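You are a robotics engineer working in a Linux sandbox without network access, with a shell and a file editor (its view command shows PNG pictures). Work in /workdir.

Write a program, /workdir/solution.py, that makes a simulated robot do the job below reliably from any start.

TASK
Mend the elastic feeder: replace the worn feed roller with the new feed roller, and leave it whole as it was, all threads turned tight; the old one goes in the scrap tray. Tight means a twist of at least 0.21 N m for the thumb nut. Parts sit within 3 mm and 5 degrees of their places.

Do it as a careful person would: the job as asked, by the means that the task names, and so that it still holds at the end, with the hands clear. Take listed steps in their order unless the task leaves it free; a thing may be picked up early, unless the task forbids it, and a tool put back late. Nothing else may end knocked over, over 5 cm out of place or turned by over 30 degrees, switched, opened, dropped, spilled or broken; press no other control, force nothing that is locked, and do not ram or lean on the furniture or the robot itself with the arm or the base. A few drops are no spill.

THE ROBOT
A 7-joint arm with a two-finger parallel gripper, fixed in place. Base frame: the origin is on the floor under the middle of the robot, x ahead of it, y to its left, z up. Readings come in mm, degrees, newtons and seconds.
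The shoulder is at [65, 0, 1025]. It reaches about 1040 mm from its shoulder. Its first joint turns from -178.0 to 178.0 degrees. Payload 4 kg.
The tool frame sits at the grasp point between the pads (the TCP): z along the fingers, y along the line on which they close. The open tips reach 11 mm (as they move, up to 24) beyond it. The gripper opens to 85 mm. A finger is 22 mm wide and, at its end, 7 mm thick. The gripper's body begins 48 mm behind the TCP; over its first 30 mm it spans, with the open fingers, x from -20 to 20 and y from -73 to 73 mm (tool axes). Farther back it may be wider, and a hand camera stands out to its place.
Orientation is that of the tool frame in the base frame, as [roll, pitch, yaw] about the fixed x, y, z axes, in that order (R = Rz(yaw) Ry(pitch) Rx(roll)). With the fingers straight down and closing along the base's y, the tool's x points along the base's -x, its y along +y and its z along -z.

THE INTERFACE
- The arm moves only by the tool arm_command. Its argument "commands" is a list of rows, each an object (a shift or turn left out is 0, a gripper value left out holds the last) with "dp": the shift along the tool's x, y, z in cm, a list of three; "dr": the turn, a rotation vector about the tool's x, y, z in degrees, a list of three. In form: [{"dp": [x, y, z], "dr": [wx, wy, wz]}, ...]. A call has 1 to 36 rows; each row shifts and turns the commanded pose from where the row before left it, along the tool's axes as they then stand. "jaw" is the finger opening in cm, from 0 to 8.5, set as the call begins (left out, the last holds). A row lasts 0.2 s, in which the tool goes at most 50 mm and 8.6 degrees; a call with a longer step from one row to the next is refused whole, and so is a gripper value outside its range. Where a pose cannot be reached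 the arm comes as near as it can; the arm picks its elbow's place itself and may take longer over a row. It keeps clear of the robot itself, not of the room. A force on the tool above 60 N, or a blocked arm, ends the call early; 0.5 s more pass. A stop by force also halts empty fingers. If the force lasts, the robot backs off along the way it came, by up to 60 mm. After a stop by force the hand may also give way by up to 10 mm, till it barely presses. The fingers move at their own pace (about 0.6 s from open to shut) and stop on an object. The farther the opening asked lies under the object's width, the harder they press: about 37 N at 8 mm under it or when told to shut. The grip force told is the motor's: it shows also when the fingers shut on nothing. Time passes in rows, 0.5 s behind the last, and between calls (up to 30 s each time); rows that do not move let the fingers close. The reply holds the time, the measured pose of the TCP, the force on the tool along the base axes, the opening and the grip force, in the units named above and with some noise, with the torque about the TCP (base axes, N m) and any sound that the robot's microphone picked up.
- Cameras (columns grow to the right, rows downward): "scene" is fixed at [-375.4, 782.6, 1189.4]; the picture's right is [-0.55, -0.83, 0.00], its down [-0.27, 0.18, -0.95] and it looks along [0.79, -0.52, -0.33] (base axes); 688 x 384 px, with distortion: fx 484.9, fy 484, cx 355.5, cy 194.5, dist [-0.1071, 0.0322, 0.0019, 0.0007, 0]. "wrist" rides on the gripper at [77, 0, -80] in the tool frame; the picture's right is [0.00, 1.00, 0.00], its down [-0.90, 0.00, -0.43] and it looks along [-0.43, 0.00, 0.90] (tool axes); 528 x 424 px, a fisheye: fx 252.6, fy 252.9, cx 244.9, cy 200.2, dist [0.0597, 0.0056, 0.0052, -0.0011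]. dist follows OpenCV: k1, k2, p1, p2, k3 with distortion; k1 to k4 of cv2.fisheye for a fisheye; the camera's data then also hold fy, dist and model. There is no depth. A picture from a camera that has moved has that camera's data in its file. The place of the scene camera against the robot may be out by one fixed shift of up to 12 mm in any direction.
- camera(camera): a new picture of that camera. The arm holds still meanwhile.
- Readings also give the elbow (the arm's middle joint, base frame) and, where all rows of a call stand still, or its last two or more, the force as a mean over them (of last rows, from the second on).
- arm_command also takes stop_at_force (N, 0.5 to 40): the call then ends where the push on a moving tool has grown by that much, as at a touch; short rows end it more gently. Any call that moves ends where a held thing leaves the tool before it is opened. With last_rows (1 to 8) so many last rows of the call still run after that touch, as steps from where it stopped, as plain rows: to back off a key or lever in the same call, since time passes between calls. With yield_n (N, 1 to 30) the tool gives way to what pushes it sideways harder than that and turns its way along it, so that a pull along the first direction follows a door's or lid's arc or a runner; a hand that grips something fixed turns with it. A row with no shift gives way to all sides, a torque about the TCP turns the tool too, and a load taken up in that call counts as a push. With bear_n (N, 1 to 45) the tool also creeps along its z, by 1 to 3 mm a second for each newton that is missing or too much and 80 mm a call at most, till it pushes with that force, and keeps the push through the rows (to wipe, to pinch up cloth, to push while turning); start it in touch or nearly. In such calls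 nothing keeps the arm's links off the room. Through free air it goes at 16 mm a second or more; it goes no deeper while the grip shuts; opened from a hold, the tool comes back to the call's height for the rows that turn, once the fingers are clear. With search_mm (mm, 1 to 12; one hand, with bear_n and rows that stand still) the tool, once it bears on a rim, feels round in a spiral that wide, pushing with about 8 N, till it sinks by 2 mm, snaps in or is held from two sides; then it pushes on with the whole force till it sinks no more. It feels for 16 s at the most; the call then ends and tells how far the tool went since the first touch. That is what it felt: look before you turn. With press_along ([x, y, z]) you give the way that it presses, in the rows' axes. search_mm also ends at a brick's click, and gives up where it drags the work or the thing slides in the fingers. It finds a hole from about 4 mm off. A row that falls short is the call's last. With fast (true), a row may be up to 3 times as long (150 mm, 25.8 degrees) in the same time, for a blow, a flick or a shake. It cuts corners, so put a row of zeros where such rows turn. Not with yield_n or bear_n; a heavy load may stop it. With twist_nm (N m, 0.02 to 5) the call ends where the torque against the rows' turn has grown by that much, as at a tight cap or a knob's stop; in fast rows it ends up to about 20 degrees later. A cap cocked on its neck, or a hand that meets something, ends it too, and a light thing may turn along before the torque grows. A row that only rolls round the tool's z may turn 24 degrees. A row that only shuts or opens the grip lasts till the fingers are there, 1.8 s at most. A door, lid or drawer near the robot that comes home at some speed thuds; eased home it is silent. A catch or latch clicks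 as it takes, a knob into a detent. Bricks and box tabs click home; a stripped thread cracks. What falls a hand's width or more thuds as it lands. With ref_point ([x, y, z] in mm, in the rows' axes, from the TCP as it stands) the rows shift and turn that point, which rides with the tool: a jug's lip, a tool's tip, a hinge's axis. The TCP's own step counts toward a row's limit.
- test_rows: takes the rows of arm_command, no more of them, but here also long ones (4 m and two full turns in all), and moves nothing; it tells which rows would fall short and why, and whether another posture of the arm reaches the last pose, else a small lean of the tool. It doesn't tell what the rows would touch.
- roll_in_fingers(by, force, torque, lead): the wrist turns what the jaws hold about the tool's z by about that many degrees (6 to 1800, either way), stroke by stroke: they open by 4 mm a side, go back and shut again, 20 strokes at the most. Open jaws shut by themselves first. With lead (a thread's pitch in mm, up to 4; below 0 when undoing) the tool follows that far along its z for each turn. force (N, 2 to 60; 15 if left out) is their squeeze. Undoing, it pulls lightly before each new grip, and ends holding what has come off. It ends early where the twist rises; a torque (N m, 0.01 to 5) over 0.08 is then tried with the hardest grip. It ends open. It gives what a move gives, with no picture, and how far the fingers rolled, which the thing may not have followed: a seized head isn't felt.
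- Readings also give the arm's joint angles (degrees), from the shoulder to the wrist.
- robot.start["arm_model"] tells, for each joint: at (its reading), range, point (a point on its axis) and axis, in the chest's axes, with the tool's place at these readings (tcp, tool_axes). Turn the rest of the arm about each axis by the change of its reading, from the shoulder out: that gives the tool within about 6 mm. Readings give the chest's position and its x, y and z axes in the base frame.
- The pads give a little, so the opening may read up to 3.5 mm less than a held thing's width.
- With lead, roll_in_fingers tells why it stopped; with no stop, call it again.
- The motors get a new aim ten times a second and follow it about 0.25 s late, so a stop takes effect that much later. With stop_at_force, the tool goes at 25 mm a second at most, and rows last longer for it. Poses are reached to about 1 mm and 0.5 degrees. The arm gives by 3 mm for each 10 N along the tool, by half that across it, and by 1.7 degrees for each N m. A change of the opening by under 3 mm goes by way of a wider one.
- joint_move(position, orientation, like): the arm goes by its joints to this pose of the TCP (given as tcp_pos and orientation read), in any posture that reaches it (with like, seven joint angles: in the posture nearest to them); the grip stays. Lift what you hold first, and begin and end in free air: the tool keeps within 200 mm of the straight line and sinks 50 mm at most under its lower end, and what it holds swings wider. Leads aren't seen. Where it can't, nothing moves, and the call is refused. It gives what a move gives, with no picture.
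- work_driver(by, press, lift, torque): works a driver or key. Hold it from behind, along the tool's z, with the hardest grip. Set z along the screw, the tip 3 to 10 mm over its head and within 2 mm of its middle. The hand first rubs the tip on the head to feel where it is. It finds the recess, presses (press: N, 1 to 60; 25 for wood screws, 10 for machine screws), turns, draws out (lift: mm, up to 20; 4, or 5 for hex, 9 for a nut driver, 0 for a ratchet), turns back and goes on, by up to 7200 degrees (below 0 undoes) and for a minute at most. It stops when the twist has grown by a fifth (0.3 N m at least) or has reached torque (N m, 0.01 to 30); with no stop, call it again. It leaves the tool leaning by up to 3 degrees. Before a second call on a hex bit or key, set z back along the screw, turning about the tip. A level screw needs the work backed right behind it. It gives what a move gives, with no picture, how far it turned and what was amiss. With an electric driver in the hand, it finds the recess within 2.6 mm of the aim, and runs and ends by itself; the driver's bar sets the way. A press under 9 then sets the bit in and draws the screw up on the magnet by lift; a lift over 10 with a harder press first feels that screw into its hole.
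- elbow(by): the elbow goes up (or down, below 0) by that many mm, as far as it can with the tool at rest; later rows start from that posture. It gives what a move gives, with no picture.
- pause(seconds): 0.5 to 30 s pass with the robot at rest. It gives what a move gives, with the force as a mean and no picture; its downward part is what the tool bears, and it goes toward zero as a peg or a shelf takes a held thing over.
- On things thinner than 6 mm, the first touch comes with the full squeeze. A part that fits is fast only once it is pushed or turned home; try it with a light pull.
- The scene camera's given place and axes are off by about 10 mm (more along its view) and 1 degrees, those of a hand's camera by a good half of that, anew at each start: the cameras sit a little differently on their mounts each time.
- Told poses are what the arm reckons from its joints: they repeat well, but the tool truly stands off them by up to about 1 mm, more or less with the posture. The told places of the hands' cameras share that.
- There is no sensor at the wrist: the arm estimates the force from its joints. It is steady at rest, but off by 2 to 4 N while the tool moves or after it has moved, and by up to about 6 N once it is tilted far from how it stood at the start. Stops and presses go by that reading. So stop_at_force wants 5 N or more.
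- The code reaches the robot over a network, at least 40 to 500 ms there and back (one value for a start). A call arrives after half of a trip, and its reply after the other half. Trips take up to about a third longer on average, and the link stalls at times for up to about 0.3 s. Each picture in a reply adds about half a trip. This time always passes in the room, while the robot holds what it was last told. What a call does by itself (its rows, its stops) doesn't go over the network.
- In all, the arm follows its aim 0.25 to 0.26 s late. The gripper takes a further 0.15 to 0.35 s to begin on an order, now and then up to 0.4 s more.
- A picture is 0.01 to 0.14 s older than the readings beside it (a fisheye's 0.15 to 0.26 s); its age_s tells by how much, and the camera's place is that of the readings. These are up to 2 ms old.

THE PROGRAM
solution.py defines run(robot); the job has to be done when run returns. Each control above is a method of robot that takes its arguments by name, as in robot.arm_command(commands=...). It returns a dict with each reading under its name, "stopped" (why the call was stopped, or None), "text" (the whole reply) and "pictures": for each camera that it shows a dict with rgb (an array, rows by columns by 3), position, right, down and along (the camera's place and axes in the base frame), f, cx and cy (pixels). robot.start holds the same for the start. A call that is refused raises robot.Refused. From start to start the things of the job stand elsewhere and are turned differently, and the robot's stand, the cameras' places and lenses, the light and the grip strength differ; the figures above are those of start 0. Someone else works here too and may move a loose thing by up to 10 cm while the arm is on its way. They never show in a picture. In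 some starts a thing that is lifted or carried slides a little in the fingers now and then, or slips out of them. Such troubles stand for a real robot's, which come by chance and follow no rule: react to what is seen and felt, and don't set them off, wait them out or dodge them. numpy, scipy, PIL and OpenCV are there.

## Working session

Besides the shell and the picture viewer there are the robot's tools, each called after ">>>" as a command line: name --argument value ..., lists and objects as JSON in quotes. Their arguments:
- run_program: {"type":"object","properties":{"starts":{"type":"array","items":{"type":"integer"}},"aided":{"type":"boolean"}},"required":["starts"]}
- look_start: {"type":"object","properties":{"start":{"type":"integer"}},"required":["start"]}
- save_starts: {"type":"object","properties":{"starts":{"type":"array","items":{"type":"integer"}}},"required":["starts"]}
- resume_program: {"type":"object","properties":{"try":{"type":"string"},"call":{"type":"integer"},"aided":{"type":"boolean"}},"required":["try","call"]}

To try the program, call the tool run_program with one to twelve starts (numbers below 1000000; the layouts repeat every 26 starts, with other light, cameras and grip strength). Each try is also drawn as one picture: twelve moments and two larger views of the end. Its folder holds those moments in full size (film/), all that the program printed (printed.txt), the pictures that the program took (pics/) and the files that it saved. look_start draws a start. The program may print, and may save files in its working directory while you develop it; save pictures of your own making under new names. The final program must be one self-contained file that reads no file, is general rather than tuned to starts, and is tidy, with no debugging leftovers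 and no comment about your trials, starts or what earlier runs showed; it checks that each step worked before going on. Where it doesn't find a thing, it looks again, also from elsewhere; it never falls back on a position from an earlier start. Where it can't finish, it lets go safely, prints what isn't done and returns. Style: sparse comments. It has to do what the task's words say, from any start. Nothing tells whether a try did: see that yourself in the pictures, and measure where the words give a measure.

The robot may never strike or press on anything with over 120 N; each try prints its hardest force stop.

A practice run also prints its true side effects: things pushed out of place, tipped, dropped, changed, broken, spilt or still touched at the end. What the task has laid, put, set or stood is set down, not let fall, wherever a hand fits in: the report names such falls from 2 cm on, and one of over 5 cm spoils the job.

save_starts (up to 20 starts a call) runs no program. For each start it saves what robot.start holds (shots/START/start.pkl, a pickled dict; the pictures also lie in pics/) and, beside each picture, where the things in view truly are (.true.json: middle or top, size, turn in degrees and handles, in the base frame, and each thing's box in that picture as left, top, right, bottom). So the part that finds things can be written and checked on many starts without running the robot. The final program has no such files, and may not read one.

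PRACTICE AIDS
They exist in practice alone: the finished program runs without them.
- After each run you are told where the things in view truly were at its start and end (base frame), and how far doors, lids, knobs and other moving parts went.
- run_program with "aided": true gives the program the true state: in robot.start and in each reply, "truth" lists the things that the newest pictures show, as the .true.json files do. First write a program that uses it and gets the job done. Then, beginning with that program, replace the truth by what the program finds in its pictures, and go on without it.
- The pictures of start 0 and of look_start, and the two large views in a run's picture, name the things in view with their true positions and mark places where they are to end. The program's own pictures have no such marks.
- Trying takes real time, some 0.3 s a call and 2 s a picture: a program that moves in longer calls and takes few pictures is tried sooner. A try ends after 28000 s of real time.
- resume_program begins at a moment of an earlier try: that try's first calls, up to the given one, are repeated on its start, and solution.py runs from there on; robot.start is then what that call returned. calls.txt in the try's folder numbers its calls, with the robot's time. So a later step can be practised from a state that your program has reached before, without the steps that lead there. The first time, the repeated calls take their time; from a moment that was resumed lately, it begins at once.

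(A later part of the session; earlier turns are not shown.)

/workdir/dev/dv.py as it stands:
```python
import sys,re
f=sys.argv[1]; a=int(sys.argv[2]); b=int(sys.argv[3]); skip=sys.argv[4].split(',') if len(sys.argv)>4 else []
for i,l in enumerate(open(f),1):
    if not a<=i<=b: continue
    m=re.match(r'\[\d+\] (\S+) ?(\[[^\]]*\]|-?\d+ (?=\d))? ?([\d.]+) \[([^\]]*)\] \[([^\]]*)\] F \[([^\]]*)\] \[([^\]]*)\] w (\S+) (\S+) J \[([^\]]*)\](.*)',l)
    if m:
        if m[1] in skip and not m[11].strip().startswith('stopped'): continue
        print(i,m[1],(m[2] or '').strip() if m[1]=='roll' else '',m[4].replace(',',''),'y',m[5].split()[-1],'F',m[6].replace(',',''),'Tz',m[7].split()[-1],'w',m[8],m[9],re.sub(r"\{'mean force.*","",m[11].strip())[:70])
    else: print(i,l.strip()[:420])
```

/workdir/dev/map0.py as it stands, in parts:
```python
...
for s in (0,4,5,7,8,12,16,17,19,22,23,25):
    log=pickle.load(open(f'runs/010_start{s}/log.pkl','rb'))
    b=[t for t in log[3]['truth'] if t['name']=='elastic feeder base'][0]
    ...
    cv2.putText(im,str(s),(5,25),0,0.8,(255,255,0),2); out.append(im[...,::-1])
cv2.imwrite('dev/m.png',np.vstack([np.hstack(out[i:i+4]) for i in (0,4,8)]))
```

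```bash
cd /workdir; for s in 7 22; do echo == $s; python3 dev/dv.py runs/011_start$s/dbg.txt 1 420 up,carry,jaw,go,descend,lift | grep -v "^[0-9]* time\|spot" | awk '$1>170' | grep -v "roll -345" | cut -c1-130 ; done
```

```text
== 7
172 TRUTH worn feed roller [39.0, -560.0, 730.0] 88.0 0
173 setdown  39.2 -560.2 749.8 y -92.4 F -0.5 -1.4 0.8 Tz 0.08 w 38.9 41.4 stopped in row 6: the force on the tool changed by as m
176 TRUTH worn feed roller [39.0, -560.0, 723.0] 87.0 0
180 TRUTH feed roller [255.0, -602.0, 719.0] -91.0 0
183 TRUTH feed roller [255.0, -602.0, 719.0] -91.0 0
186 MOVED feed roller [433.0, -457.0, 828.0] -21.0
187 TRUTH feed roller [433.0, -457.0, 828.0] -21.0 0
189 insert  432.3 -457.4 761.8 y -2.2 F -0.9 -0.8 1.2 Tz 0.08 w 39.7 42.2 stopped in row 32: the force on the tool changed by as m
190 MOVED feed roller [433.0, -457.0, 735.0] -21.0
191 TRUTH feed roller [433.0, -457.0, 735.0] -21.0 0
194 TRUTH feed roller [433.0, -457.0, 735.0] -21.0 0
197 TRUTH bearing plate [196.0, -545.0, 708.0] 178.0 0
200 TRUTH bearing plate [196.0, -544.0, 708.0] 178.0 0
203 TRUTH bearing plate [411.0, -457.0, 817.0] 178.0 0
205 insert  411.9 -456.6 775.9 y -2.2 F 0.3 -1.5 -1.8 Tz 0.11 w 51.9 41.7 stopped in row 20: the force on the tool changed by as m
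206 TRUTH bearing plate [412.0, -457.0, 758.0] 178.0 0
209 TRUTH bearing plate [412.0, -457.0, 758.0] 178.0 0
212 TRUTH gear [136.0, -633.0, 710.0] 110.0 0
215 TRUTH gear [136.0, -633.0, 710.0] 110.0 0
218 TRUTH gear [391.0, -456.0, 819.0] -176.0 0
220 insert  391.4 -455.9 786.1 y -2.6 F 0.0 -0.6 0.0 Tz -0.05 w 40.0 41.8 stopped in row 18: the force on the tool changed by as m
221 TRUTH gear [391.0, -456.0, 768.0] -176.0 0
224 TRUTH gear [391.0, -456.0, 768.0] -176.0 0
227 TRUTH gear [600.0, -420.0, 710.0] 103.0 0
230 TRUTH gear [600.0, -421.0, 711.0] 103.0 0
233 TRUTH gear [433.0, -457.0, 819.0] 177.0 0
235 insert  432.4 -456.6 785.2 y -2.5 F -0.5 0.1 2.0 Tz 0.16 w 39.1 41.4 stopped in row 18: the force on the tool changed by as mu
236 TRUTH gear [432.0, -457.0, 768.0] 177.0 0
239 TRUTH gear [432.0, -457.0, 768.0] 177.0 0
242 TRUTH top plate [400.0, -593.0, 708.0] 178.0 0
245 TRUTH top plate [400.0, -592.0, 708.0] 178.0 0
248 TRUTH top plate [412.0, -456.0, 817.0] 178.0 0
250 insert  411.9 -456.7 798.6 y -2.6 F 0.0 -0.5 -2.1 Tz 0.06 w 51.9 41.4 stopped in row 13: the force on the tool changed by as m
251 TRUTH top plate [412.0, -457.0, 781.0] 178.0 0
254 TRUTH top plate [412.0, -457.0, 781.0] 178.0 0
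257 TRUTH thumb nut [229.0, -473.0, 711.0] -78.0 0
260 TRUTH thumb nut [229.0, -472.0, 712.0] -78.0 1
263 TRUTH thumb nut [335.0, -453.0, 820.0] -48.0 1
266 insert  334.1 -453.8 818.0 y 110.9 F -0.7 -0.7 0.7 Tz 0.13 w 28.7 42.1 stopped in row 7: the force on the tool changed by as m
267 TRUTH thumb nut [334.0, -453.0, 800.0] 65.0 0
268 roll 345 334.4 -453.3 816.4 y 126.1 F -1.7 -1.4 -1.4 Tz -0.11 w 28.7 14.6 
269 TRUTH thumb nut [334.0, -453.0, 799.0] 81.0 0
271 roll 345 334.0 -452.9 815.2 y 126.1 F -1.6 -0.3 -1.0 Tz 0.04 w 29.9 19.0 
272 TRUTH thumb nut [334.0, -453.0, 798.0] 98.0 0
274 roll 345 333.7 -452.8 813.9 y 126.1 F -2.2 0.7 -1.4 Tz 0.12 w 29.3 15.7 
275 TRUTH thumb nut [334.0, -453.0, 796.0] 112.0 0
277 roll 345 334.1 -452.8 812.6 y 126.1 F -1.1 -0.4 -0.8 Tz -0.02 w 29.6 19.0 
278 TRUTH thumb nut [334.0, -453.0, 795.0] 130.0 0
280 roll 345 334.0 -452.9 811.1 y 125.8 F -0.9 0.2 2.0 Tz 0.24 w 29.3 15.2 
281 TRUTH thumb nut [334.0, -453.0, 794.0] 143.0 0
283 roll 345 334.2 -453.1 809.3 y 126.1 F -2.7 0.6 0.4 Tz -0.01 w 29.6 19.8 
284 TRUTH thumb nut [334.0, -453.0, 793.0] 159.0 0
286 tighten  334.0 -452.6 808.7 y 54.9 F -0.6 0.3 0.3 Tz 0.11 w 44.1 0.1 the twist at the wrist rose to the torque asked for 
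288 TRUTH thumb nut [334.0, -453.0, 792.0] 39.0 0
293 TRUTH thumb nut [544.0, -461.0, 711.0] -62.0 0
296 TRUTH thumb nut [544.0, -460.0, 712.0] -62.0 0
299 TRUTH thumb nut [491.0, -459.0, 820.0] -62.0 0
302 insert  489.9 -460.1 819.0 y 122.6 F -0.7 -0.1 0.2 Tz 0.07 w 29.9 41.7 stopped in row 7: the force on the tool changed by as m
303 TRUTH thumb nut [490.0, -460.0, 800.0] 63.0 0
304 roll 345 490.1 -460.1 817.7 y 138.2 F -1.6 -1.4 -0.5 Tz 0.1 w 29.9 22.4 
305 TRUTH thumb nut [490.0, -460.0, 799.0] 79.0 0
307 roll 345 489.8 -459.7 816.4 y 137.9 F -2.0 -1.3 -1.1 Tz 0.17 w 28.7 17.1 
308 TRUTH thumb nut [490.0, -460.0, 798.0] 93.0 0
310 roll 345 489.8 -459.9 814.8 y 137.9 F -1.2 -0.1 -0.7 Tz -0.01 w 29.9 19.8 
311 TRUTH thumb nut [490.0, -460.0, 796.0] 109.0 0
313 roll 345 489.7 -459.7 813.1 y 137.9 F -1.8 -0.5 -0.8 Tz -0.01 w 28.7 16.0 
314 TRUTH thumb nut [490.0, -460.0, 795.0] 124.0 0
316 roll 345 489.8 -459.8 811.6 y 138.1 F -0.7 -0.7 -0.2 Tz 0.04 w 29.9 19.7 
317 TRUTH thumb nut [490.0, -460.0, 794.0] 141.0 0
319 roll 345 489.8 -459.7 810.3 y 138.0 F -1.3 -1.4 -0.9 Tz 0.01 w 29.3 15.6 
320 TRUTH thumb nut [490.0, -460.0, 793.0] 155.0 0
322 tighten  489.5 -459.6 810.0 y 28.0 F -1.0 0.3 -1.4 Tz 0.24 w 44.7 0.1 the twist at the wrist rose to the torque asked for 
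324 TRUTH thumb nut [490.0, -460.0, 792.0] 43.0 0
329 TRUTH hand wheel [80.0, -688.0, 713.0] 147.0 0
332 TRUTH hand wheel [80.0, -689.0, 713.0] 147.0 1
335 TRUTH hand wheel [432.0, -457.0, 823.0] 177.0 1
337 insert  432.8 -457.4 809.4 y -2.2 F -0.4 1.1 0.8 Tz 0.23 w 44.1 41.9 stopped in row 10: the force on the tool changed by as mu
338 TRUTH hand wheel [432.0, -457.0, 794.0] 177.0 1
341 TRUTH hand wheel [432.0, -457.0, 794.0] 177.0 0
== 22
171 TRUTH worn feed roller [-9.0, -582.0, 731.0] 83.0 0
172 setdown  -9.0 -582.2 749.1 y -96.6 F -0.8 -1.1 1.2 Tz 0.07 w 38.9 31.5 stopped in row 6: the force on the tool changed by as m
175 TRUTH worn feed roller [-9.0, -582.0, 723.0] 83.0 0
179 TRUTH feed roller [-11.0, -426.0, 719.0] -131.0 0
182 TRUTH feed roller [-11.0, -426.0, 719.0] -131.0 0
185 MOVED feed roller [197.0, -659.0, 828.0] -30.0
186 TRUTH feed roller [197.0, -659.0, 828.0] -30.0 0
188 insert  197.3 -659.9 762.0 y 1.6 F -1.5 -0.4 1.9 Tz -0.03 w 39.6 31.7 stopped in row 32: the force on the tool changed by as m
189 MOVED feed roller [197.0, -660.0, 735.0] -30.0
190 TRUTH feed roller [197.0, -660.0, 735.0] -30.0 0
193 TRUTH feed roller [197.0, -660.0, 735.0] -30.0 0
196 TRUTH bearing plate [352.0, -617.0, 708.0] 137.0 0
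199 TRUTH bearing plate [352.0, -616.0, 708.0] 137.0 0
202 TRUTH bearing plate [177.0, -659.0, 817.0] -179.0 0
204 insert  176.5 -660.7 775.4 y 1.9 F -1.5 -2.1 -0.7 Tz -0.15 w 52.0 32.2 stopped in row 20: the force on the tool changed by as 
205 TRUTH bearing plate [177.0, -661.0, 758.0] -178.0 0
208 TRUTH bearing plate [177.0, -660.0, 758.0] -178.0 0
211 TRUTH gear [409.0, -561.0, 710.0] 73.0 0
214 TRUTH gear [408.0, -560.0, 710.0] 74.0 0
217 TRUTH gear [156.0, -661.0, 819.0] 179.0 0
219 insert  156.3 -661.0 786.5 y 1.7 F 0.0 0.5 2.0 Tz -0.14 w 39.6 31.6 stopped in row 18: the force on the tool changed by as muc
220 TRUTH gear [156.0, -661.0, 768.0] 179.0 0
223 TRUTH gear [156.0, -661.0, 768.0] 179.0 0
226 TRUTH gear [89.0, -480.0, 710.0] 92.0 0
229 TRUTH gear [89.0, -480.0, 710.0] 92.0 0
232 TRUTH gear [198.0, -659.0, 818.0] -179.0 0
234 insert  197.5 -659.6 786.2 y 1.9 F 0.1 -0.3 3.1 Tz -0.13 w 39.1 31.9 stopped in row 18: the force on the tool changed by as mu
235 TRUTH gear [197.0, -660.0, 768.0] -178.0 0
238 TRUTH gear [197.0, -660.0, 768.0] -178.0 0
241 TRUTH top plate [157.0, -529.0, 708.0] -163.0 0
244 TRUTH top plate [157.0, -528.0, 708.0] -163.0 0
247 TRUTH top plate [176.0, -660.0, 817.0] -178.0 0
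249 insert  176.4 -660.9 799.1 y 1.9 F -0.6 -0.4 3.6 Tz -0.13 w 52.0 32.1 
250 TRUTH top plate [177.0, -661.0, 781.0] -178.0 0
253 TRUTH top plate [176.0, -661.0, 781.0] -178.0 0
256 TRUTH thumb nut [-23.0, -684.0, 711.0] -88.0 0
259 TRUTH thumb nut [-23.0, -684.0, 712.0] -88.0 0
262 TRUTH thumb nut [97.0, -663.0, 819.0] -13.0 0
265 insert  98.7 -662.3 819.2 y 83.1 F -1.5 -0.9 2.2 Tz 0.0 w 28.8 31.9 stopped in row 7: the force on the tool changed by as much
266 TRUTH thumb nut [99.0, -663.0, 800.0] 68.0 0
267 roll 345 98.5 -662.3 818.1 y 98.2 F -2.0 1.2 0.6 Tz 0.04 w 28.8 13.7 
268 TRUTH thumb nut [99.0, -663.0, 799.0] 84.0 0
270 roll 345 98.4 -662.4 816.1 y 98.4 F -2.5 -0.7 1.4 Tz -0.09 w 30.0 15.0 
271 TRUTH thumb nut [99.0, -663.0, 798.0] 99.0 0
273 roll 345 98.5 -662.7 814.7 y 98.4 F -0.9 -0.9 -0.2 Tz 0.01 w 28.8 12.3 
274 TRUTH thumb nut [99.0, -663.0, 796.0] 114.0 0
276 roll 345 98.5 -662.8 813.0 y 98.1 F 0.7 -1.5 1.9 Tz -0.03 w 30.0 14.5 
277 TRUTH thumb nut [99.0, -663.0, 795.0] 129.0 0
279 roll 345 98.5 -662.4 811.9 y 98.1 F -2.4 -1.2 1.7 Tz -0.08 w 28.8 12.0 
280 TRUTH thumb nut [99.0, -663.0, 794.0] 144.0 0
282 roll 345 98.5 -662.8 810.3 y 98.2 F 0.2 1.3 1.1 Tz -0.11 w 30.0 15.5 
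283 TRUTH thumb nut [99.0, -663.0, 793.0] 159.0 0
285 tighten  98.6 -662.7 809.6 y 28.8 F -1.2 -1.6 1.3 Tz -0.09 w 43.9 0.1 the twist at the wrist rose to the torque asked for 
287 TRUTH thumb nut [99.0, -663.0, 792.0] 43.0 0
292 TRUTH thumb nut [349.0, -525.0, 711.0] -13.0 0
295 TRUTH thumb nut [349.0, -525.0, 712.0] -13.0 1
298 TRUTH thumb nut [255.0, -659.0, 821.0] -28.0 1
301 insert  254.4 -658.3 818.8 y 96.2 F 1.1 -1.0 1.6 Tz -0.03 w 30.0 31.8 stopped in row 7: the force on the tool changed by as mu
302 TRUTH thumb nut [255.0, -658.0, 800.0] 66.0 0
303 roll 345 254.5 -658.4 817.7 y 111.6 F -1.0 0.6 -0.5 Tz 0.0 w 30.0 16.6 
304 TRUTH thumb nut [255.0, -658.0, 799.0] 82.0 0
306 roll 345 254.3 -658.1 815.7 y 111.4 F 0.1 0.1 0.1 Tz 0.04 w 28.8 12.0 
307 TRUTH thumb nut [255.0, -658.0, 798.0] 97.0 0
309 roll 345 254.6 -658.4 815.2 y 111.4 F 0.4 0.2 1.2 Tz 0.08 w 30.0 15.0 
310 TRUTH thumb nut [255.0, -658.0, 796.0] 112.0 0
312 roll 345 254.5 -658.8 812.7 y 111.2 F -3.1 0.5 0.1 Tz 0.06 w 28.8 12.1 
313 TRUTH thumb nut [255.0, -658.0, 795.0] 127.0 0
315 roll 345 254.6 -658.6 811.6 y 111.4 F -1.2 0.1 1.7 Tz -0.05 w 30.0 14.8 
316 TRUTH thumb nut [255.0, -658.0, 794.0] 142.0 0
318 roll 345 254.5 -658.4 810.4 y 111.4 F -2.7 -0.3 -1.5 Tz -0.13 w 28.8 12.4 
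319 TRUTH thumb nut [255.0, -658.0, 793.0] 157.0 0
321 tighten  255.1 -657.7 808.7 y 31.7 F -3.0 -2.5 -0.8 Tz 0.0 w 44.9 0.1 the twist at the wrist rose to the torque asked for 
323 TRUTH thumb nut [255.0, -658.0, 792.0] 46.0 0
328 TRUTH hand wheel [405.0, -492.0, 713.0] 76.0 0
331 TRUTH hand wheel [405.0, -492.0, 713.0] 76.0 1
334 TRUTH hand wheel [198.0, -660.0, 824.0] -179.0 1
336 insert  196.8 -659.8 815.2 y 1.4 F -2.8 -2.7 0.3 Tz -0.13 w 43.9 32.1 stopped in row 9: the force on the tool changed by as mu
337 TRUTH hand wheel [197.0, -660.0, 801.0] -179.0 1
338 search  196.4 -659.3 808.7 y 1.7 F -0.9 -3.8 1.5 Tz -0.12 w 43.9 31.7 stopped in row 2: it sank and bears again, or is held fr
340 TRUTH hand wheel [197.0, -659.0, 794.0] -179.0 1
341 insert  196.4 -659.4 808.7 y 1.6 F -0.6 -2.2 2.9 Tz -0.05 w 43.9 32.3 
342 TRUTH hand wheel [197.0, -659.0, 794.0] -179.0 1
345 TRUTH hand wheel [197.0, -660.0, 794.0] -179.0 0
```

```bash
cd /workdir; for s in 23; do echo == $s; python3 dev/dv.py runs/011_start$s/dbg.txt 1 420 up,carry,jaw,go,descend,lift,roll | grep -v "^[0-9]* time\|spot" | cut -c1-110 | awk '$1<260'; done; grep -n "stopped" runs/011_start23/dbg.txt | grep -v "changed by as much\|^[0-9]*:time\|sank" | cut -c1-330
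```

```text
== 23
1 jmove  554.8 -262.1 1030.1 y -28.1 F 1.1 2.2 1.8 Tz -0.25 w 85.2 0.1 
19 TRUTH hand wheel [660.0, 22.0, 794.0] -98.0 1
21 TRUTH hand wheel [659.0, 22.0, 822.0] -98.0 1
24 TRUTH hand wheel [529.0, -207.0, 720.0] 128.0 1
25 setdown  528.5 -207.5 729.5 y -53.0 F 2.3 1.3 4.0 Tz -0.04 w 44.0 40.8 stopped in row 6: the force on the t
28 TRUTH hand wheel [528.0, -207.0, 713.0] 128.0 0
43 TRUTH thumb nut [668.0, 78.0, 793.0] -79.0 0
57 pull  668.1 77.7 825.5 y -158.8 F 3.1 2.6 0.5 Tz -0.1 w 30.1 15.1 
58 MOVED elastic feeder base [656.0, 1.0, 754.0] -98.0
59 TRUTH thumb nut [668.0, 78.0, 806.0] 170.0 1
63 TRUTH thumb nut [668.0, 79.0, 821.0] 50.0 0
66 TRUTH thumb nut [744.0, 5.0, 720.0] -25.0 1
67 setdown  744.7 4.8 731.0 y 6.5 F 1.2 2.4 4.0 Tz -0.08 w 30.1 15.3 stopped in row 6: the force on the tool c
70 TRUTH thumb nut [745.0, 5.0, 711.0] -25.0 0
89 pull  645.2 -76.3 825.4 y 167.6 F 2.9 1.0 1.4 Tz -0.24 w 29.1 11.8 
90 TRUTH thumb nut [645.0, -76.0, 805.0] 151.0 0
94 TRUTH thumb nut [645.0, -76.0, 820.0] 66.0 0
97 TRUTH thumb nut [581.0, -143.0, 720.0] 80.0 0
98 setdown  580.5 -143.0 731.5 y 96.4 F 2.0 2.1 2.9 Tz -0.05 w 29.1 11.6 stopped in row 6: the force on the to
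101 TRUTH thumb nut [581.0, -143.0, 711.0] 80.0 0
107 TRUTH top plate [656.0, 1.0, 781.0] -98.0 0
109 TRUTH top plate [656.0, 1.0, 817.0] -98.0 0
112 TRUTH top plate [524.0, -80.0, 712.0] -113.0 0
113 setdown  524.6 -79.5 729.1 y 66.7 F 1.2 0.3 -0.9 Tz -0.14 w 52.1 41.1 stopped in row 4: the force on the t
116 TRUTH top plate [525.0, -80.0, 708.0] -113.0 0
122 TRUTH gear [659.0, 21.0, 768.0] -98.0 0
124 TRUTH gear [660.0, 21.0, 820.0] -98.0 0
127 TRUTH gear [657.0, -138.0, 723.0] 82.0 0
128 setdown  656.6 -138.1 727.0 y -98.1 F 2.4 2.2 4.1 Tz -0.13 w 39.1 40.6 stopped in row 6: the force on the 
131 TRUTH gear [657.0, -137.0, 710.0] 82.0 0
137 TRUTH gear [653.0, -19.0, 768.0] -91.0 0
139 TRUTH gear [654.0, -19.0, 818.0] -91.0 0
142 TRUTH gear [448.0, -86.0, 717.0] 149.0 0
143 setdown  448.1 -87.0 728.1 y -38.1 F 3.9 1.7 4.1 Tz 0.03 w 40.0 40.5 stopped in row 6: the force on the to
146 TRUTH gear [448.0, -87.0, 710.0] 149.0 0
152 TRUTH bearing plate [656.0, 1.0, 758.0] -98.0 1
154 TRUTH bearing plate [656.0, 1.0, 817.0] -98.0 1
157 TRUTH bearing plate [476.0, -428.0, 716.0] -98.0 1
158 setdown  475.7 -427.2 726.3 y 81.5 F 2.3 1.4 1.7 Tz -0.07 w 52.1 40.8 stopped in row 6: the force on the t
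161 TRUTH bearing plate [476.0, -427.0, 708.0] -98.0 0
167 TRUTH worn feed roller [659.0, 22.0, 735.0] -99.0 0
169 TRUTH worn feed roller [658.0, 22.0, 827.0] -99.0 0
172 TRUTH worn feed roller [353.0, -368.0, 730.0] 129.0 0
173 setdown  353.7 -368.6 750.2 y -51.2 F 1.7 2.1 1.4 Tz -0.03 w 38.8 40.4 stopped in row 6: the force on the 
176 TRUTH worn feed roller [354.0, -368.0, 723.0] 129.0 0
180 TRUTH feed roller [454.0, -198.0, 719.0] -129.0 0
183 TRUTH feed roller [454.0, -198.0, 719.0] -129.0 0
186 MOVED feed roller [658.0, 24.0, 828.0] -21.0
187 TRUTH feed roller [658.0, 24.0, 828.0] -21.0 0
189 insert  657.3 22.2 846.8 y 81.6 F 1.3 0.7 4.1 Tz -0.05 w 38.8 40.7 stopped in row 5: the force on the tool
190 MOVED feed roller [657.0, 24.0, 820.0] -21.0
191 TRUTH feed roller [657.0, 24.0, 820.0] -21.0 0
192 search  659.0 19.7 767.0 y 81.8 F 2.0 2.7 1.9 Tz -0.03 w 38.8 40.6 
194 MOVED feed roller [660.0, 21.0, 740.0] -21.0
195 TRUTH feed roller [660.0, 21.0, 740.0] -21.0 1
196 insert  659.2 19.6 762.3 y 81.8 F 0.2 2.6 2.9 Tz -0.11 w 38.8 40.8 stopped in row 3: the force on the tool
197 MOVED feed roller [660.0, 21.0, 735.0] -21.0
198 TRUTH feed roller [660.0, 21.0, 735.0] -21.0 1
201 TRUTH feed roller [660.0, 21.0, 735.0] -21.0 0
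204 TRUTH bearing plate [476.0, -427.0, 708.0] -98.0 0
207 TRUTH bearing plate [477.0, -428.0, 708.0] -98.0 0
210 TRUTH bearing plate [658.0, 1.0, 813.0] -98.0 1
212 insert  657.9 1.6 829.3 y 81.8 F 3.4 2.0 1.1 Tz -0.1 w 52.1 40.7 stopped in row 3: the force on the tool c
213 TRUTH bearing plate [658.0, 1.0, 808.0] -98.0 1
214 search  657.2 1.4 779.6 y 81.8 F 2.0 1.6 0.5 Tz 0.04 w 52.1 40.6 stopped in row 2: it sank and bears again
216 TRUTH bearing plate [657.0, 1.0, 758.0] -98.0 0
217 insert  657.3 1.4 779.5 y 81.8 F 2.3 1.4 0.9 Tz -0.06 w 52.1 40.8 stopped in row 3: the force on the tool 
218 TRUTH bearing plate [657.0, 1.0, 758.0] -98.0 0
219 search  656.0 0.4 779.2 y 81.1 F 10.4 -6.0 2.0 Tz 0.78 w 52.1 40.7 
221 TRUTH bearing plate [656.0, 1.0, 758.0] -99.0 1
222 insert  655.9 0.5 779.2 y 81.2 F 3.6 2.4 -3.3 Tz -0.06 w 52.1 40.0 stopped in row 3: the force on the tool
223 TRUTH bearing plate [656.0, 1.0, 758.0] -99.0 1
224 search  657.3 2.1 777.9 y 80.6 F -6.4 6.4 6.0 Tz -0.09 w 52.4 40.7 
226 TRUTH bearing plate [657.0, 1.0, 758.0] -98.0 1
229 TRUTH bearing plate [656.0, 1.0, 758.0] -98.0 0
232 TRUTH gear [448.0, -87.0, 710.0] 149.0 0
235 TRUTH gear [448.0, -87.0, 710.0] 149.0 0
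238 TRUTH gear [657.0, -33.0, 820.0] -91.0 2
240 insert  658.8 -25.7 807.1 y 81.1 F 4.8 2.3 3.6 Tz -0.17 w 40.0 40.4 stopped in row 11: the force on the to
241 TRUTH gear [658.0, -33.0, 791.0] -91.0 2
242 search  659.8 -26.7 806.9 y 80.8 F 2.5 3.5 2.8 Tz -0.06 w 40.0 40.6 
244 TRUTH gear [659.0, -34.0, 790.0] -92.0 1
245 insert  659.0 -27.6 806.7 y 80.7 F 1.0 2.3 1.3 Tz -0.12 w 40.0 40.4 stopped in row 3: the force on the too
246 TRUTH gear [658.0, -35.0, 790.0] -92.0 4
247 search  658.5 -29.4 805.3 y 79.9 F 3.7 4.5 7.8 Tz -0.17 w 40.0 40.5 
249 TRUTH gear [657.0, -37.0, 789.0] -93.0 5
250 insert  658.4 -29.4 804.6 y 80.9 F 0.4 2.2 2.2 Tz -0.16 w 40.0 40.4 stopped in row 3: the force on the too
251 TRUTH gear [657.0, -38.0, 788.0] -92.0 12
252 search  657.7 -34.6 787.6 y 82.4 F 1.1 2.0 1.8 Tz -0.16 w 40.0 39.9 stopped in row 2: it sank and bears ag
254 TRUTH gear [657.0, -43.0, 772.0] -91.0 11
257 TRUTH gear [657.0, -43.0, 768.0] -92.0 0
337:[1404] carry [668.   78.1 838.9] 796.0 [744.5, 4.7, 838.4] [178.1, 0.2, 7.0] F [1.8, 4.1, 1.5] [-0.63, 0.23, -0.26] w 0.0 32.4 J [-5, 65, -22, 38, 22, 80, -2] stopped in row 1: the held thing left the tool; the commanded pose is now the measured one 
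```

```bash
cd /workdir; for s in 17; do echo == $s; python3 dev/dv.py runs/011_start$s/dbg.txt 1 420 up,carry,jaw,go,descend,lift,roll | grep -v "^[0-9]* time\|spot" | cut -c1-110 | awk '$1<235'; done
```

```text
== 17
1 jmove  265.0 375.5 1029.8 y 61.5 F -0.6 0.5 -1.8 Tz -0.22 w 85.3 0.0 
19 TRUTH hand wheel [438.0, 268.0, 794.0] -102.0 1
21 TRUTH hand wheel [438.0, 268.0, 822.0] -102.0 1
24 TRUTH hand wheel [477.0, -8.0, 721.0] -102.0 1
25 setdown  477.7 -8.4 728.8 y 78.5 F -0.2 -0.5 0.1 Tz -0.01 w 44.0 42.0 stopped in row 6: the force on the to
28 TRUTH hand wheel [478.0, -8.0, 713.0] -102.0 0
43 TRUTH thumb nut [450.0, 324.0, 793.0] -83.0 0
57 pull  450.1 323.6 825.1 y -126.5 F 0.7 -0.6 -1.7 Tz 0.06 w 30.0 15.0 
58 TRUTH thumb nut [450.0, 324.0, 806.0] 170.0 0
62 TRUTH thumb nut [450.0, 324.0, 821.0] 15.0 0
65 TRUTH thumb nut [422.0, 387.0, 720.0] 15.0 0
66 setdown  421.8 387.5 731.3 y 78.5 F 0.2 -0.5 1.0 Tz 0.04 w 30.0 14.8 stopped in row 6: the force on the too
69 TRUTH thumb nut [422.0, 387.0, 711.0] 15.0 0
88 pull  419.0 170.6 825.6 y -159.9 F -1.0 -0.1 -2.2 Tz -0.11 w 28.8 10.2 
89 TRUTH thumb nut [419.0, 171.0, 807.0] 125.0 0
93 TRUTH thumb nut [418.0, 171.0, 821.0] 3.0 0
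96 TRUTH thumb nut [482.0, 99.0, 721.0] 3.0 0
97 setdown  481.8 99.2 730.5 y 78.6 F 0.8 -0.3 1.2 Tz 0.05 w 28.8 10.4 stopped in row 6: the force on the tool
100 TRUTH thumb nut [482.0, 99.0, 711.0] 3.0 0
106 TRUTH top plate [434.0, 247.0, 781.0] -101.0 0
108 TRUTH top plate [434.0, 247.0, 817.0] -101.0 1
111 TRUTH top plate [338.0, 367.0, 715.0] -102.0 0
112 setdown  338.8 367.5 726.5 y 78.6 F -0.8 0.6 0.2 Tz 0.08 w 51.9 41.8 stopped in row 6: the force on the to
115 TRUTH top plate [339.0, 367.0, 708.0] -101.0 0
121 TRUTH gear [438.0, 267.0, 768.0] -102.0 0
123 TRUTH gear [438.0, 267.0, 819.0] -102.0 0
126 TRUTH gear [502.0, 43.0, 717.0] -101.0 0
127 setdown  502.3 43.5 728.5 y 78.6 F 1.1 -0.6 0.6 Tz -0.12 w 39.2 41.3 stopped in row 6: the force on the to
130 TRUTH gear [502.0, 44.0, 710.0] -101.0 0
136 TRUTH gear [430.0, 227.0, 768.0] -94.0 0
138 TRUTH gear [430.0, 228.0, 819.0] -94.0 0
141 TRUTH gear [618.0, 159.0, 718.0] -139.0 0
142 setdown  618.0 158.7 728.2 y 33.8 F -0.6 -0.4 1.0 Tz 0.05 w 40.0 42.2 stopped in row 6: the force on the t
145 TRUTH gear [618.0, 159.0, 710.0] -139.0 0
151 TRUTH bearing plate [434.0, 247.0, 758.0] -101.0 0
153 TRUTH bearing plate [433.0, 247.0, 817.0] -101.0 0
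156 TRUTH bearing plate [470.0, 439.0, 716.0] -57.0 0
157 setdown  470.5 439.3 726.5 y 123.5 F 0.2 0.6 -2.0 Tz -0.06 w 51.9 41.0 stopped in row 6: the force on the 
160 TRUTH bearing plate [471.0, 439.0, 708.0] -57.0 0
166 TRUTH worn feed roller [438.0, 267.0, 735.0] -101.0 0
167 lift  441.5 268.3 866.1 y 78.6 F 1.3 0.9 -0.1 Tz -0.1 w 0.0 25.6 stopped in row 8: the held thing left the
168 MOVED elastic feeder base [436.0, 257.0, 754.0] -101.0
169 TRUTH worn feed roller [440.0, 277.0, 735.0] -101.0 0
172 TRUTH worn feed roller [440.0, 277.0, 735.0] -101.0 0
173 setdown  353.7 32.8 741.3 y 6.2 F 1.0 -0.3 1.2 Tz -0.03 w 0.0 25.8 
176 TRUTH worn feed roller [440.0, 277.0, 735.0] -101.0 0
180 TRUTH feed roller [278.0, 255.0, 719.0] 154.0 0
183 MOVED feed roller [279.0, 253.0, 719.0] 153.0
184 TRUTH feed roller [279.0, 253.0, 719.0] 153.0 0
187 MOVED feed roller [440.0, 264.0, 831.0] -177.0
188 frame [436. 257. 704.] -101.30993247402023
189 TRUTH feed roller [440.0, 264.0, 831.0] -177.0 1
191 insert  442.3 279.4 843.7 y 78.9 F -0.1 1.8 1.9 Tz 0.01 w 39.2 41.7 stopped in row 5: the force on the too
192 MOVED feed roller [442.0, 275.0, 820.0] -177.0
193 TRUTH feed roller [442.0, 275.0, 820.0] -177.0 1
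194 search  440.9 282.0 788.7 y 78.9 F -0.2 -1.3 0.9 Tz 0.12 w 39.2 41.9 stopped in row 2: it sank and bears a
196 MOVED feed roller [440.0, 278.0, 765.0] -177.0
197 TRUTH feed roller [440.0, 278.0, 765.0] -177.0 0
198 insert  441.0 281.9 788.7 y 78.9 F -0.1 -1.6 0.7 Tz 0.07 w 39.2 42.2 stopped in row 2: the force on the to
199 TRUTH feed roller [440.0, 278.0, 765.0] -177.0 0
200 search  440.3 281.2 788.6 y 78.4 F 0.0 0.4 -0.9 Tz -0.09 w 39.2 42.4 stopped in row 2: it sank and bears a
202 MOVED feed roller [439.0, 277.0, 765.0] -178.0
203 TRUTH feed roller [439.0, 277.0, 765.0] -178.0 0
204 insert  440.3 281.3 788.6 y 78.5 F 0.0 0.3 -1.5 Tz -0.05 w 39.2 42.0 stopped in row 3: the force on the to
205 TRUTH feed roller [439.0, 277.0, 765.0] -178.0 0
206 search  440.5 282.0 788.6 y 77.5 F 0.8 0.9 -2.0 Tz -0.12 w 39.2 41.6 stopped in row 2: it sank and bears a
208 MOVED feed roller [440.0, 278.0, 765.0] -179.0
209 TRUTH feed roller [440.0, 278.0, 765.0] -179.0 1
212 TRUTH feed roller [440.0, 278.0, 765.0] -179.0 0
215 TRUTH bearing plate [471.0, 441.0, 708.0] -56.0 0
219 TRUTH bearing plate [471.0, 441.0, 708.0] -56.0 0
222 TRUTH bearing plate [437.0, 257.0, 817.0] -101.0 1
224 insert  435.9 257.0 802.0 y 79.0 F 1.6 -0.3 -1.7 Tz 0.05 w 51.9 41.6 stopped in row 12: the force on the t
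225 TRUTH bearing plate [436.0, 258.0, 784.0] -101.0 1
226 search  434.7 256.2 802.2 y 78.7 F 2.3 0.9 -3.3 Tz -0.03 w 51.9 42.0 stopped in row 2: it sank and bears a
228 TRUTH bearing plate [435.0, 257.0, 784.0] -101.0 1
229 insert  434.9 256.1 802.2 y 78.7 F 2.0 0.3 -3.8 Tz -0.07 w 51.9 41.3 stopped in row 3: the force on the to
230 TRUTH bearing plate [435.0, 257.0, 784.0] -101.0 1
231 search  434.3 257.0 802.0 y 78.4 F -0.5 -1.3 -2.8 Tz -0.04 w 51.9 41.2 stopped in row 2: it sank and bears
233 TRUTH bearing plate [435.0, 258.0, 784.0] -102.0 1
234 insert  434.6 257.3 802.1 y 78.4 F -1.1 -1.9 -3.1 Tz 0.0 w 51.9 42.1 stopped in row 2: the force on the to
```

```bash
cd /workdir; sed -n 162,170p runs/011_start17/dbg.txt | cut -c1-330; sed -n 179,190p runs/011_start17/dbg.txt | cut -c1-250; echo; sed -n 233,240p runs/011_start23/dbg.txt | cut -c1-250;  sed -n 328,342p runs/011_start23/dbg.txt | cut -c1-250; cat runs/011_start17/printed.txt | tail -20; ls runs/011_start17
```

```text
[728] carry [438.2 267.2 839. ] 341.1 [438.1, 267.6, 839.2] [179.9, -0.3, 78.7] F [0.0, -0.3, -1.5] [0.12, -0.01, 0.0] w 66.4 0.1 J [47, 35, 17, 101, -14, 46, 56]  
[729] jaw 342.4 [438.1, 267.5, 839.1] [179.9, -0.1, 78.3] F [0.1, 0.2, -1.4] [0.06, -0.04, -0.06] w 54.5 0.1 J [47, 35, 17, 101, -14, 46, 56]  {'mean force': [0.14, 0.14, -1.51]}
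[733] descend [438.2 267.2 761.8] 346.2 [438.0, 266.8, 761.3] [-180.0, -0.1, 78.3] F [-1.2, -0.1, 0.6] [-0.01, -0.24, -0.06] w 54.5 0.0 J [45, 44, 15, 104, -18, 35, 59]  
[735] jaw 348.2 [438.0, 266.9, 761.7] [179.9, -0.1, 78.7] F [-1.3, -0.2, -0.5] [0.24, -0.26, 0.02] w 38.8 41.5 J [45, 43, 15, 104, -18, 35, 59]  {'mean force': [-1.14, -0.25, -0.14]}
   TRUTH worn feed roller [438.0, 267.0, 735.0] -101.0 0
[740] lift [438.2 267.2 854.8] 350.9 [441.5, 268.3, 866.1] [179.2, -0.7, 78.6] F [1.3, 0.9, -0.1] [-0.04, 0.26, -0.1] w 0.0 25.6 J [48, 33, 19, 100, -13, 49, 56] stopped in row 8: the held thing left the tool; the commanded pose is now the measured one 
   MOVED elastic feeder base [436.0, 257.0, 754.0] -101.0
   TRUTH worn feed roller [440.0, 277.0, 735.0] -101.0 0
[744] carry [349.   31.  866.1] 353.7 [352.3, 31.5, 862.1] [-179.5, -1.1, 6.0] F [-0.1, 1.9, 0.3] [-0.24, -0.09, -0.06] w 0.0 25.3 J [39, 18, 41, 131, -21, 36, 24]  
[753] go [278.  255.  790.8] 364.3 [281.6, 255.8, 787.2] [179.7, -0.7, 49.5] F [-0.4, 0.5, 0.2] [-0.04, -0.02, 0.11] w 54.0 0.1 J [64, 31, 20, 128, -26, 24, 26]  
   TRUTH feed roller [278.0, 255.0, 719.0] 154.0 0
[756] descend [278.  255.  745.8] 366.9 [282.1, 256.5, 742.4] [179.7, -0.7, 49.5] F [0.2, 0.5, 1.3] [0.01, -0.02, 0.08] w 54.0 0.1 J [59, 38, 13, 128, -30, 15, 30]  
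[757] jaw 368.6 [281.9, 256.6, 742.7] [179.7, -0.8, 49.5] F [0.3, 0.5, 0.9] [0.08, -0.16, -0.07] w 39.2 41.9 J [59, 38, 13, 128, -30, 15, 30]  {'mean force': [0.06, 0.62, 1.13]}
   MOVED feed roller [279.0, 253.0, 719.0] 153.0
   TRUTH feed roller [279.0, 253.0, 719.0] 153.0 0
[759] up [278.  255.  854.8] 370.0 [280.0, 255.6, 851.2] [179.8, -0.7, 49.5] F [1.0, -1.1, -1.2] [0.1, 0.15, -0.18] w 39.2 41.5 J [72, 22, 29, 124, -18, 36, 19]  
[762] carry [438.2 267.2 854.8] 372.4 [440.6, 268.6, 854.3] [179.1, -0.7, 78.9] F [1.0, -0.3, -0.8] [0.09, 0.13, -0.01] w 39.2 41.4 J [48, 34, 20, 100, -15, 47, 57]  
   MOVED feed roller [440.0, 264.0, 831.0] -177.0
   frame [436. 257. 704.] -101.30993247402023
   TRUTH feed roller [440.0, 264.0, 831.0] -177.0 1
[764] go [440.  277.1 852.8] 373.4 [442.4, 278.8, 852.5] [179.1, -0.7, 78.9] F [0.6, -0.2, 0.2] [0.19, 0.06, -0.03] w 39.2 41.5 J [49, 35, 20, 99, -15, 48, 56]  

[986] descend [448.6 -87.  728.3] 535.5 [453.0, -91.8, 725.1] [179.4, -1.5, -38.8] F [1.5, 2.9, 3.8] [-0.46, 0.32, -0.27] w 54.2 0.1 J [-5, 44, 10, 117, -18, 20, -10]  
[987] jaw 537.3 [453.7, -91.3, 726.9] [179.6, -1.5, -39.0] F [3.9, 2.0, 5.2] [-0.22, 0.47, -0.29] w 40.0 40.7 J [-5, 43, 10, 117, -18, 20, -10]  {'mean force': [3.31, 2.84, 4.78]}
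   TRUTH gear [448.0, -87.0, 710.0] 149.0 0
[990] up [448.6 -87.  837.3] 538.9 [451.9, -91.8, 833.8] [179.5, -1.4, -39.0] F [2.9, 1.2, -0.1] [-0.2, 0.35, -0.23] w 40.0 40.6 J [0, 30, 17, 114, -12, 37, -14]  
[993] carry [653.6 -19.3 837.3] 542.8 [658.1, -25.3, 836.0] [179.1, 1.0, 81.2] F [0.7, 0.4, 0.3] [-0.02, 0.19, -0.19] w 40.0 40.6 J [-9, 50, -14, 69, 13, 61, 75]  
   TRUTH gear [657.0, -33.0, 820.0] -91.0 2
[996] go [653.6 -19.3 835.3] 544.1 [657.8, -25.6, 834.1] [179.0, 0.9, 81.1] F [4.2, 2.7, 0.5] [-0.33, 0.66, -0.22] w 40.0 40.1 J [-9, 50, -14, 70, 13, 61, 75]  
[998] insert [653.6 -19.3 783.3] 547.0 [658.8, -25.7, 807.1] [179.0, 0.9, 81.1] F [4.8, 2.3, 3.6] [-0.27, 0.72, -0.17] w 40.0 40.4 J [-9, 53, -13, 71, 14, 57, 74] stopped in row 11: the force on the tool changed by as much as was asked; the commanded
[1396] go [644.9 -75.8 834.5] 783.4 [645.2, -75.4, 835.0] [-179.7, 2.1, 107.7] F [0.5, 4.3, 0.1] [-0.62, 0.01, -0.13] w 44.0 0.1 J [-27, 56, -44, 71, 41, 68, 88]  
[1396] up [644.9 -75.8 839. ] 784.2 [645.2, -75.4, 839.0] [-179.7, 2.1, 107.7] F [2.0, 0.6, 0.9] [-0.05, 0.26, -0.15] w 44.0 0.0 J [-27, 56, -44, 70, 41, 68, 88]  
[1398] carry [744.6   5.  839. ] 787.6 [744.9, 5.0, 839.6] [178.0, 0.3, 6.7] F [2.4, 0.7, 1.7] [-0.26, 0.29, -0.13] w 44.0 0.0 J [-5, 65, -22, 37, 22, 80, -2]  
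[1398] go [744.6   5.  774.9] 788.7 [744.7, 4.9, 775.6] [178.0, 0.2, 6.9] F [1.6, 2.8, 0.3] [-0.55, 0.18, -0.03] w 44.0 0.1 J [-5, 69, -21, 41, 23, 73, -3]  
   TRUTH thumb nut [745.0, 5.0, 711.0] -25.0 0
[1400] descend [744.6   5.  729.9] 791.5 [744.1, 5.1, 729.9] [178.0, 0.2, 6.9] F [3.9, 1.2, 3.5] [-0.27, 0.54, -0.06] w 44.0 0.0 J [-5, 72, -20, 43, 23, 68, -4]  
[1402] jaw 793.4 [744.2, 5.2, 729.8] [178.0, 0.2, 7.0] F [2.9, 2.6, 3.5] [-0.39, 0.4, -0.05] w 30.1 40.4 J [-5, 72, -20, 43, 23, 68, -4]  {'mean force': [3.1, 1.97, 3.6]}
   TRUTH thumb nut [745.0, 5.0, 712.0] -25.0 1
[1404] up [744.6   5.  838.9] 795.1 [744.5, 5.3, 839.1] [178.0, 0.2, 6.9] F [3.8, 0.3, 0.9] [-0.17, 0.53, -0.18] w 0.0 32.5 J [-5, 65, -22, 38, 23, 80, -2]  
[1404] carry [668.   78.1 838.9] 796.0 [744.5, 4.7, 838.4] [178.1, 0.2, 7.0] F [1.8, 4.1, 1.5] [-0.63, 0.23, -0.26] w 0.0 32.4 J [-5, 65, -22, 38, 22, 80, -2] stopped in row 1: the held thing left the tool; the commanded pose is now the measured one 
   TRUTH thumb nut [746.0, 1.0, 711.0] -31.0 0
[1407] go [744.5   4.7 838.4] 800.0 [744.4, 5.0, 838.3] [-178.0, 0.0, 177.5] F [2.6, 0.9, 1.7] [-0.06, 0.31, -0.25] w 0.0 33.0 J [-13, 76, -72, 36, 69, 92, 156]  
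[1408] go [668.   78.1 836.4] 801.3 [667.7, 78.4, 837.5] [-177.8, 0.2, 177.3] F [4.3, 2.0, 1.3] [-0.22, 0.72, -0.09] w 0.0 33.5 J [-16, 71, -74, 62, 67, 86, 135]  
[1410] insert [668.   78.1 815.9] 803.3 [668.4, 79.0, 824.7] [-177.9, -0.1, 177.3] F [2.4, 2.2, 3.7] [-0.3, 0.45, -0.16] w 0.0 33.0 J [-16, 72, -73, 63, 67, 86, 135] stopped in row 7: the force on the tool changed by as much as was asked; the command
   TRUTH thumb nut [746.0, 1.0, 711.0] -31.0 0
calls.txt
dbg.txt
film
film.png
log.pkl
pics
printed.txt
solution.py
```

```bash
cd /workdir; cat > dev/lm.py <<'E'
import sys,pickle,cv2,numpy as np
def sheet(ims,cols,scale=1,out='dev/m.png'):
    ims=[cv2.resize(i,None,fx=scale,fy=scale,interpolation=cv2.INTER_AREA if scale<1 else cv2.INTER_CUBIC) for i in ims]
    h=max(i.shape[0] for i in ims); w=max(i.shape[1] for i in ims)
    rows=-(-len(ims)//cols); M=np.zeros((rows*h,cols*w,3),np.uint8)
    for k,i in enumerate(ims): M[k//cols*h:k//cols*h+i.shape[0],k%cols*w:k%cols*w+i.shape[1]]=i
    cv2.imwrite(out,M[...,::-1])
def label(im,t):
    im=im.copy(); cv2.putText(im,t,(4,16),0,0.55,(0,0,0),3); cv2.putText(im,t,(4,16),0,0.55,(255,255,255),1); return im
if __name__=='__main__':
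    L=pickle.load(open(sys.argv[1]+'/log.pkl','rb')); tags=sys.argv[4:]
    ims=[]
    for t in tags:
        l=[L[int(t)]] if t.isdigit() else [x for x in L if x['tag']==t][:1]
        ims+=[label(x['pic']['rgb'],x['tag']) for x in l]
    sheet(ims,int(sys.argv[2]),float(sys.argv[3]))
E
python3 dev/lm.py runs/011_start7 3 1 wheel:above wheel:gripped wheel:fetch nutA:above nutA:off nutA:fetch top:above top:lifted top:fetch
```

```text
(no output)
```

View /workdir/dev/m.png

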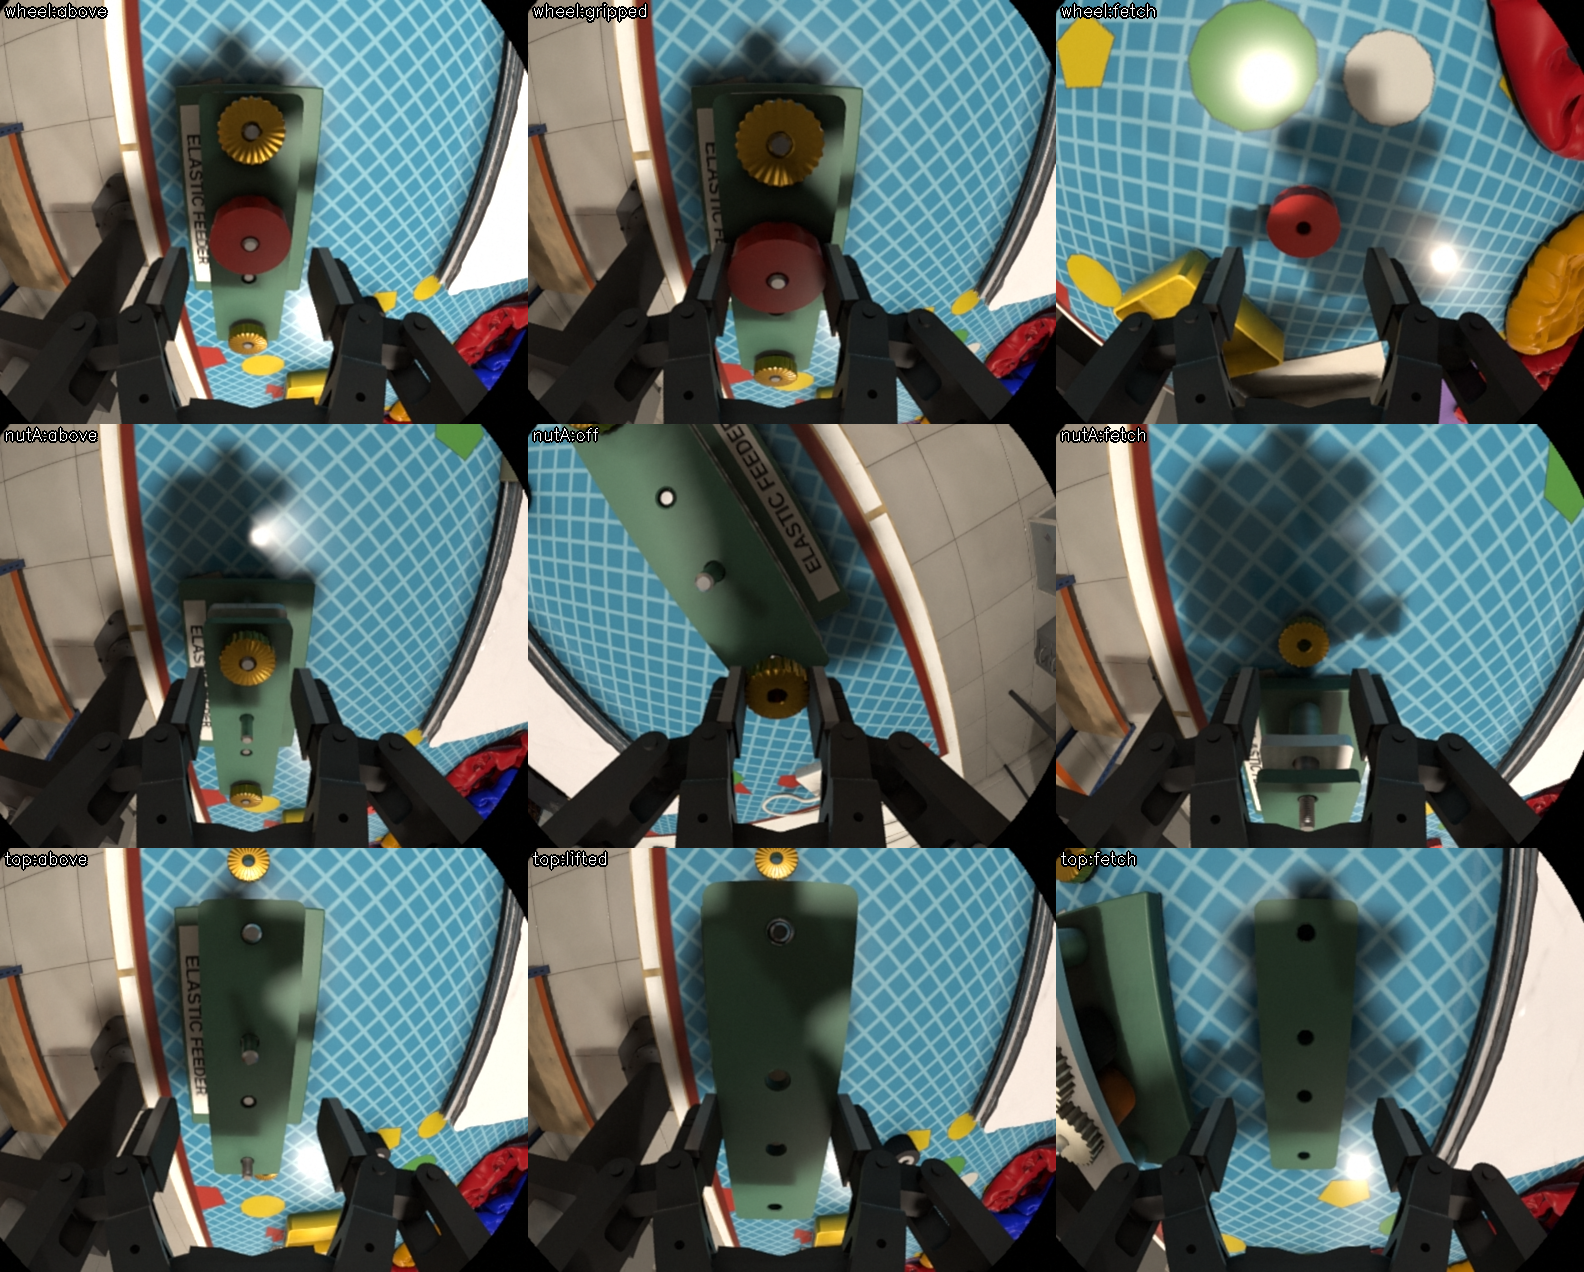

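```bash
cd /workdir; python3 dev/lm.py runs/011_start7 3 1 gearA:above gearA:lifted gearA:fetch bearing:above bearing:hover bearing:fetch worn:above new:hover new:fetch
```

```text
(no output)
```

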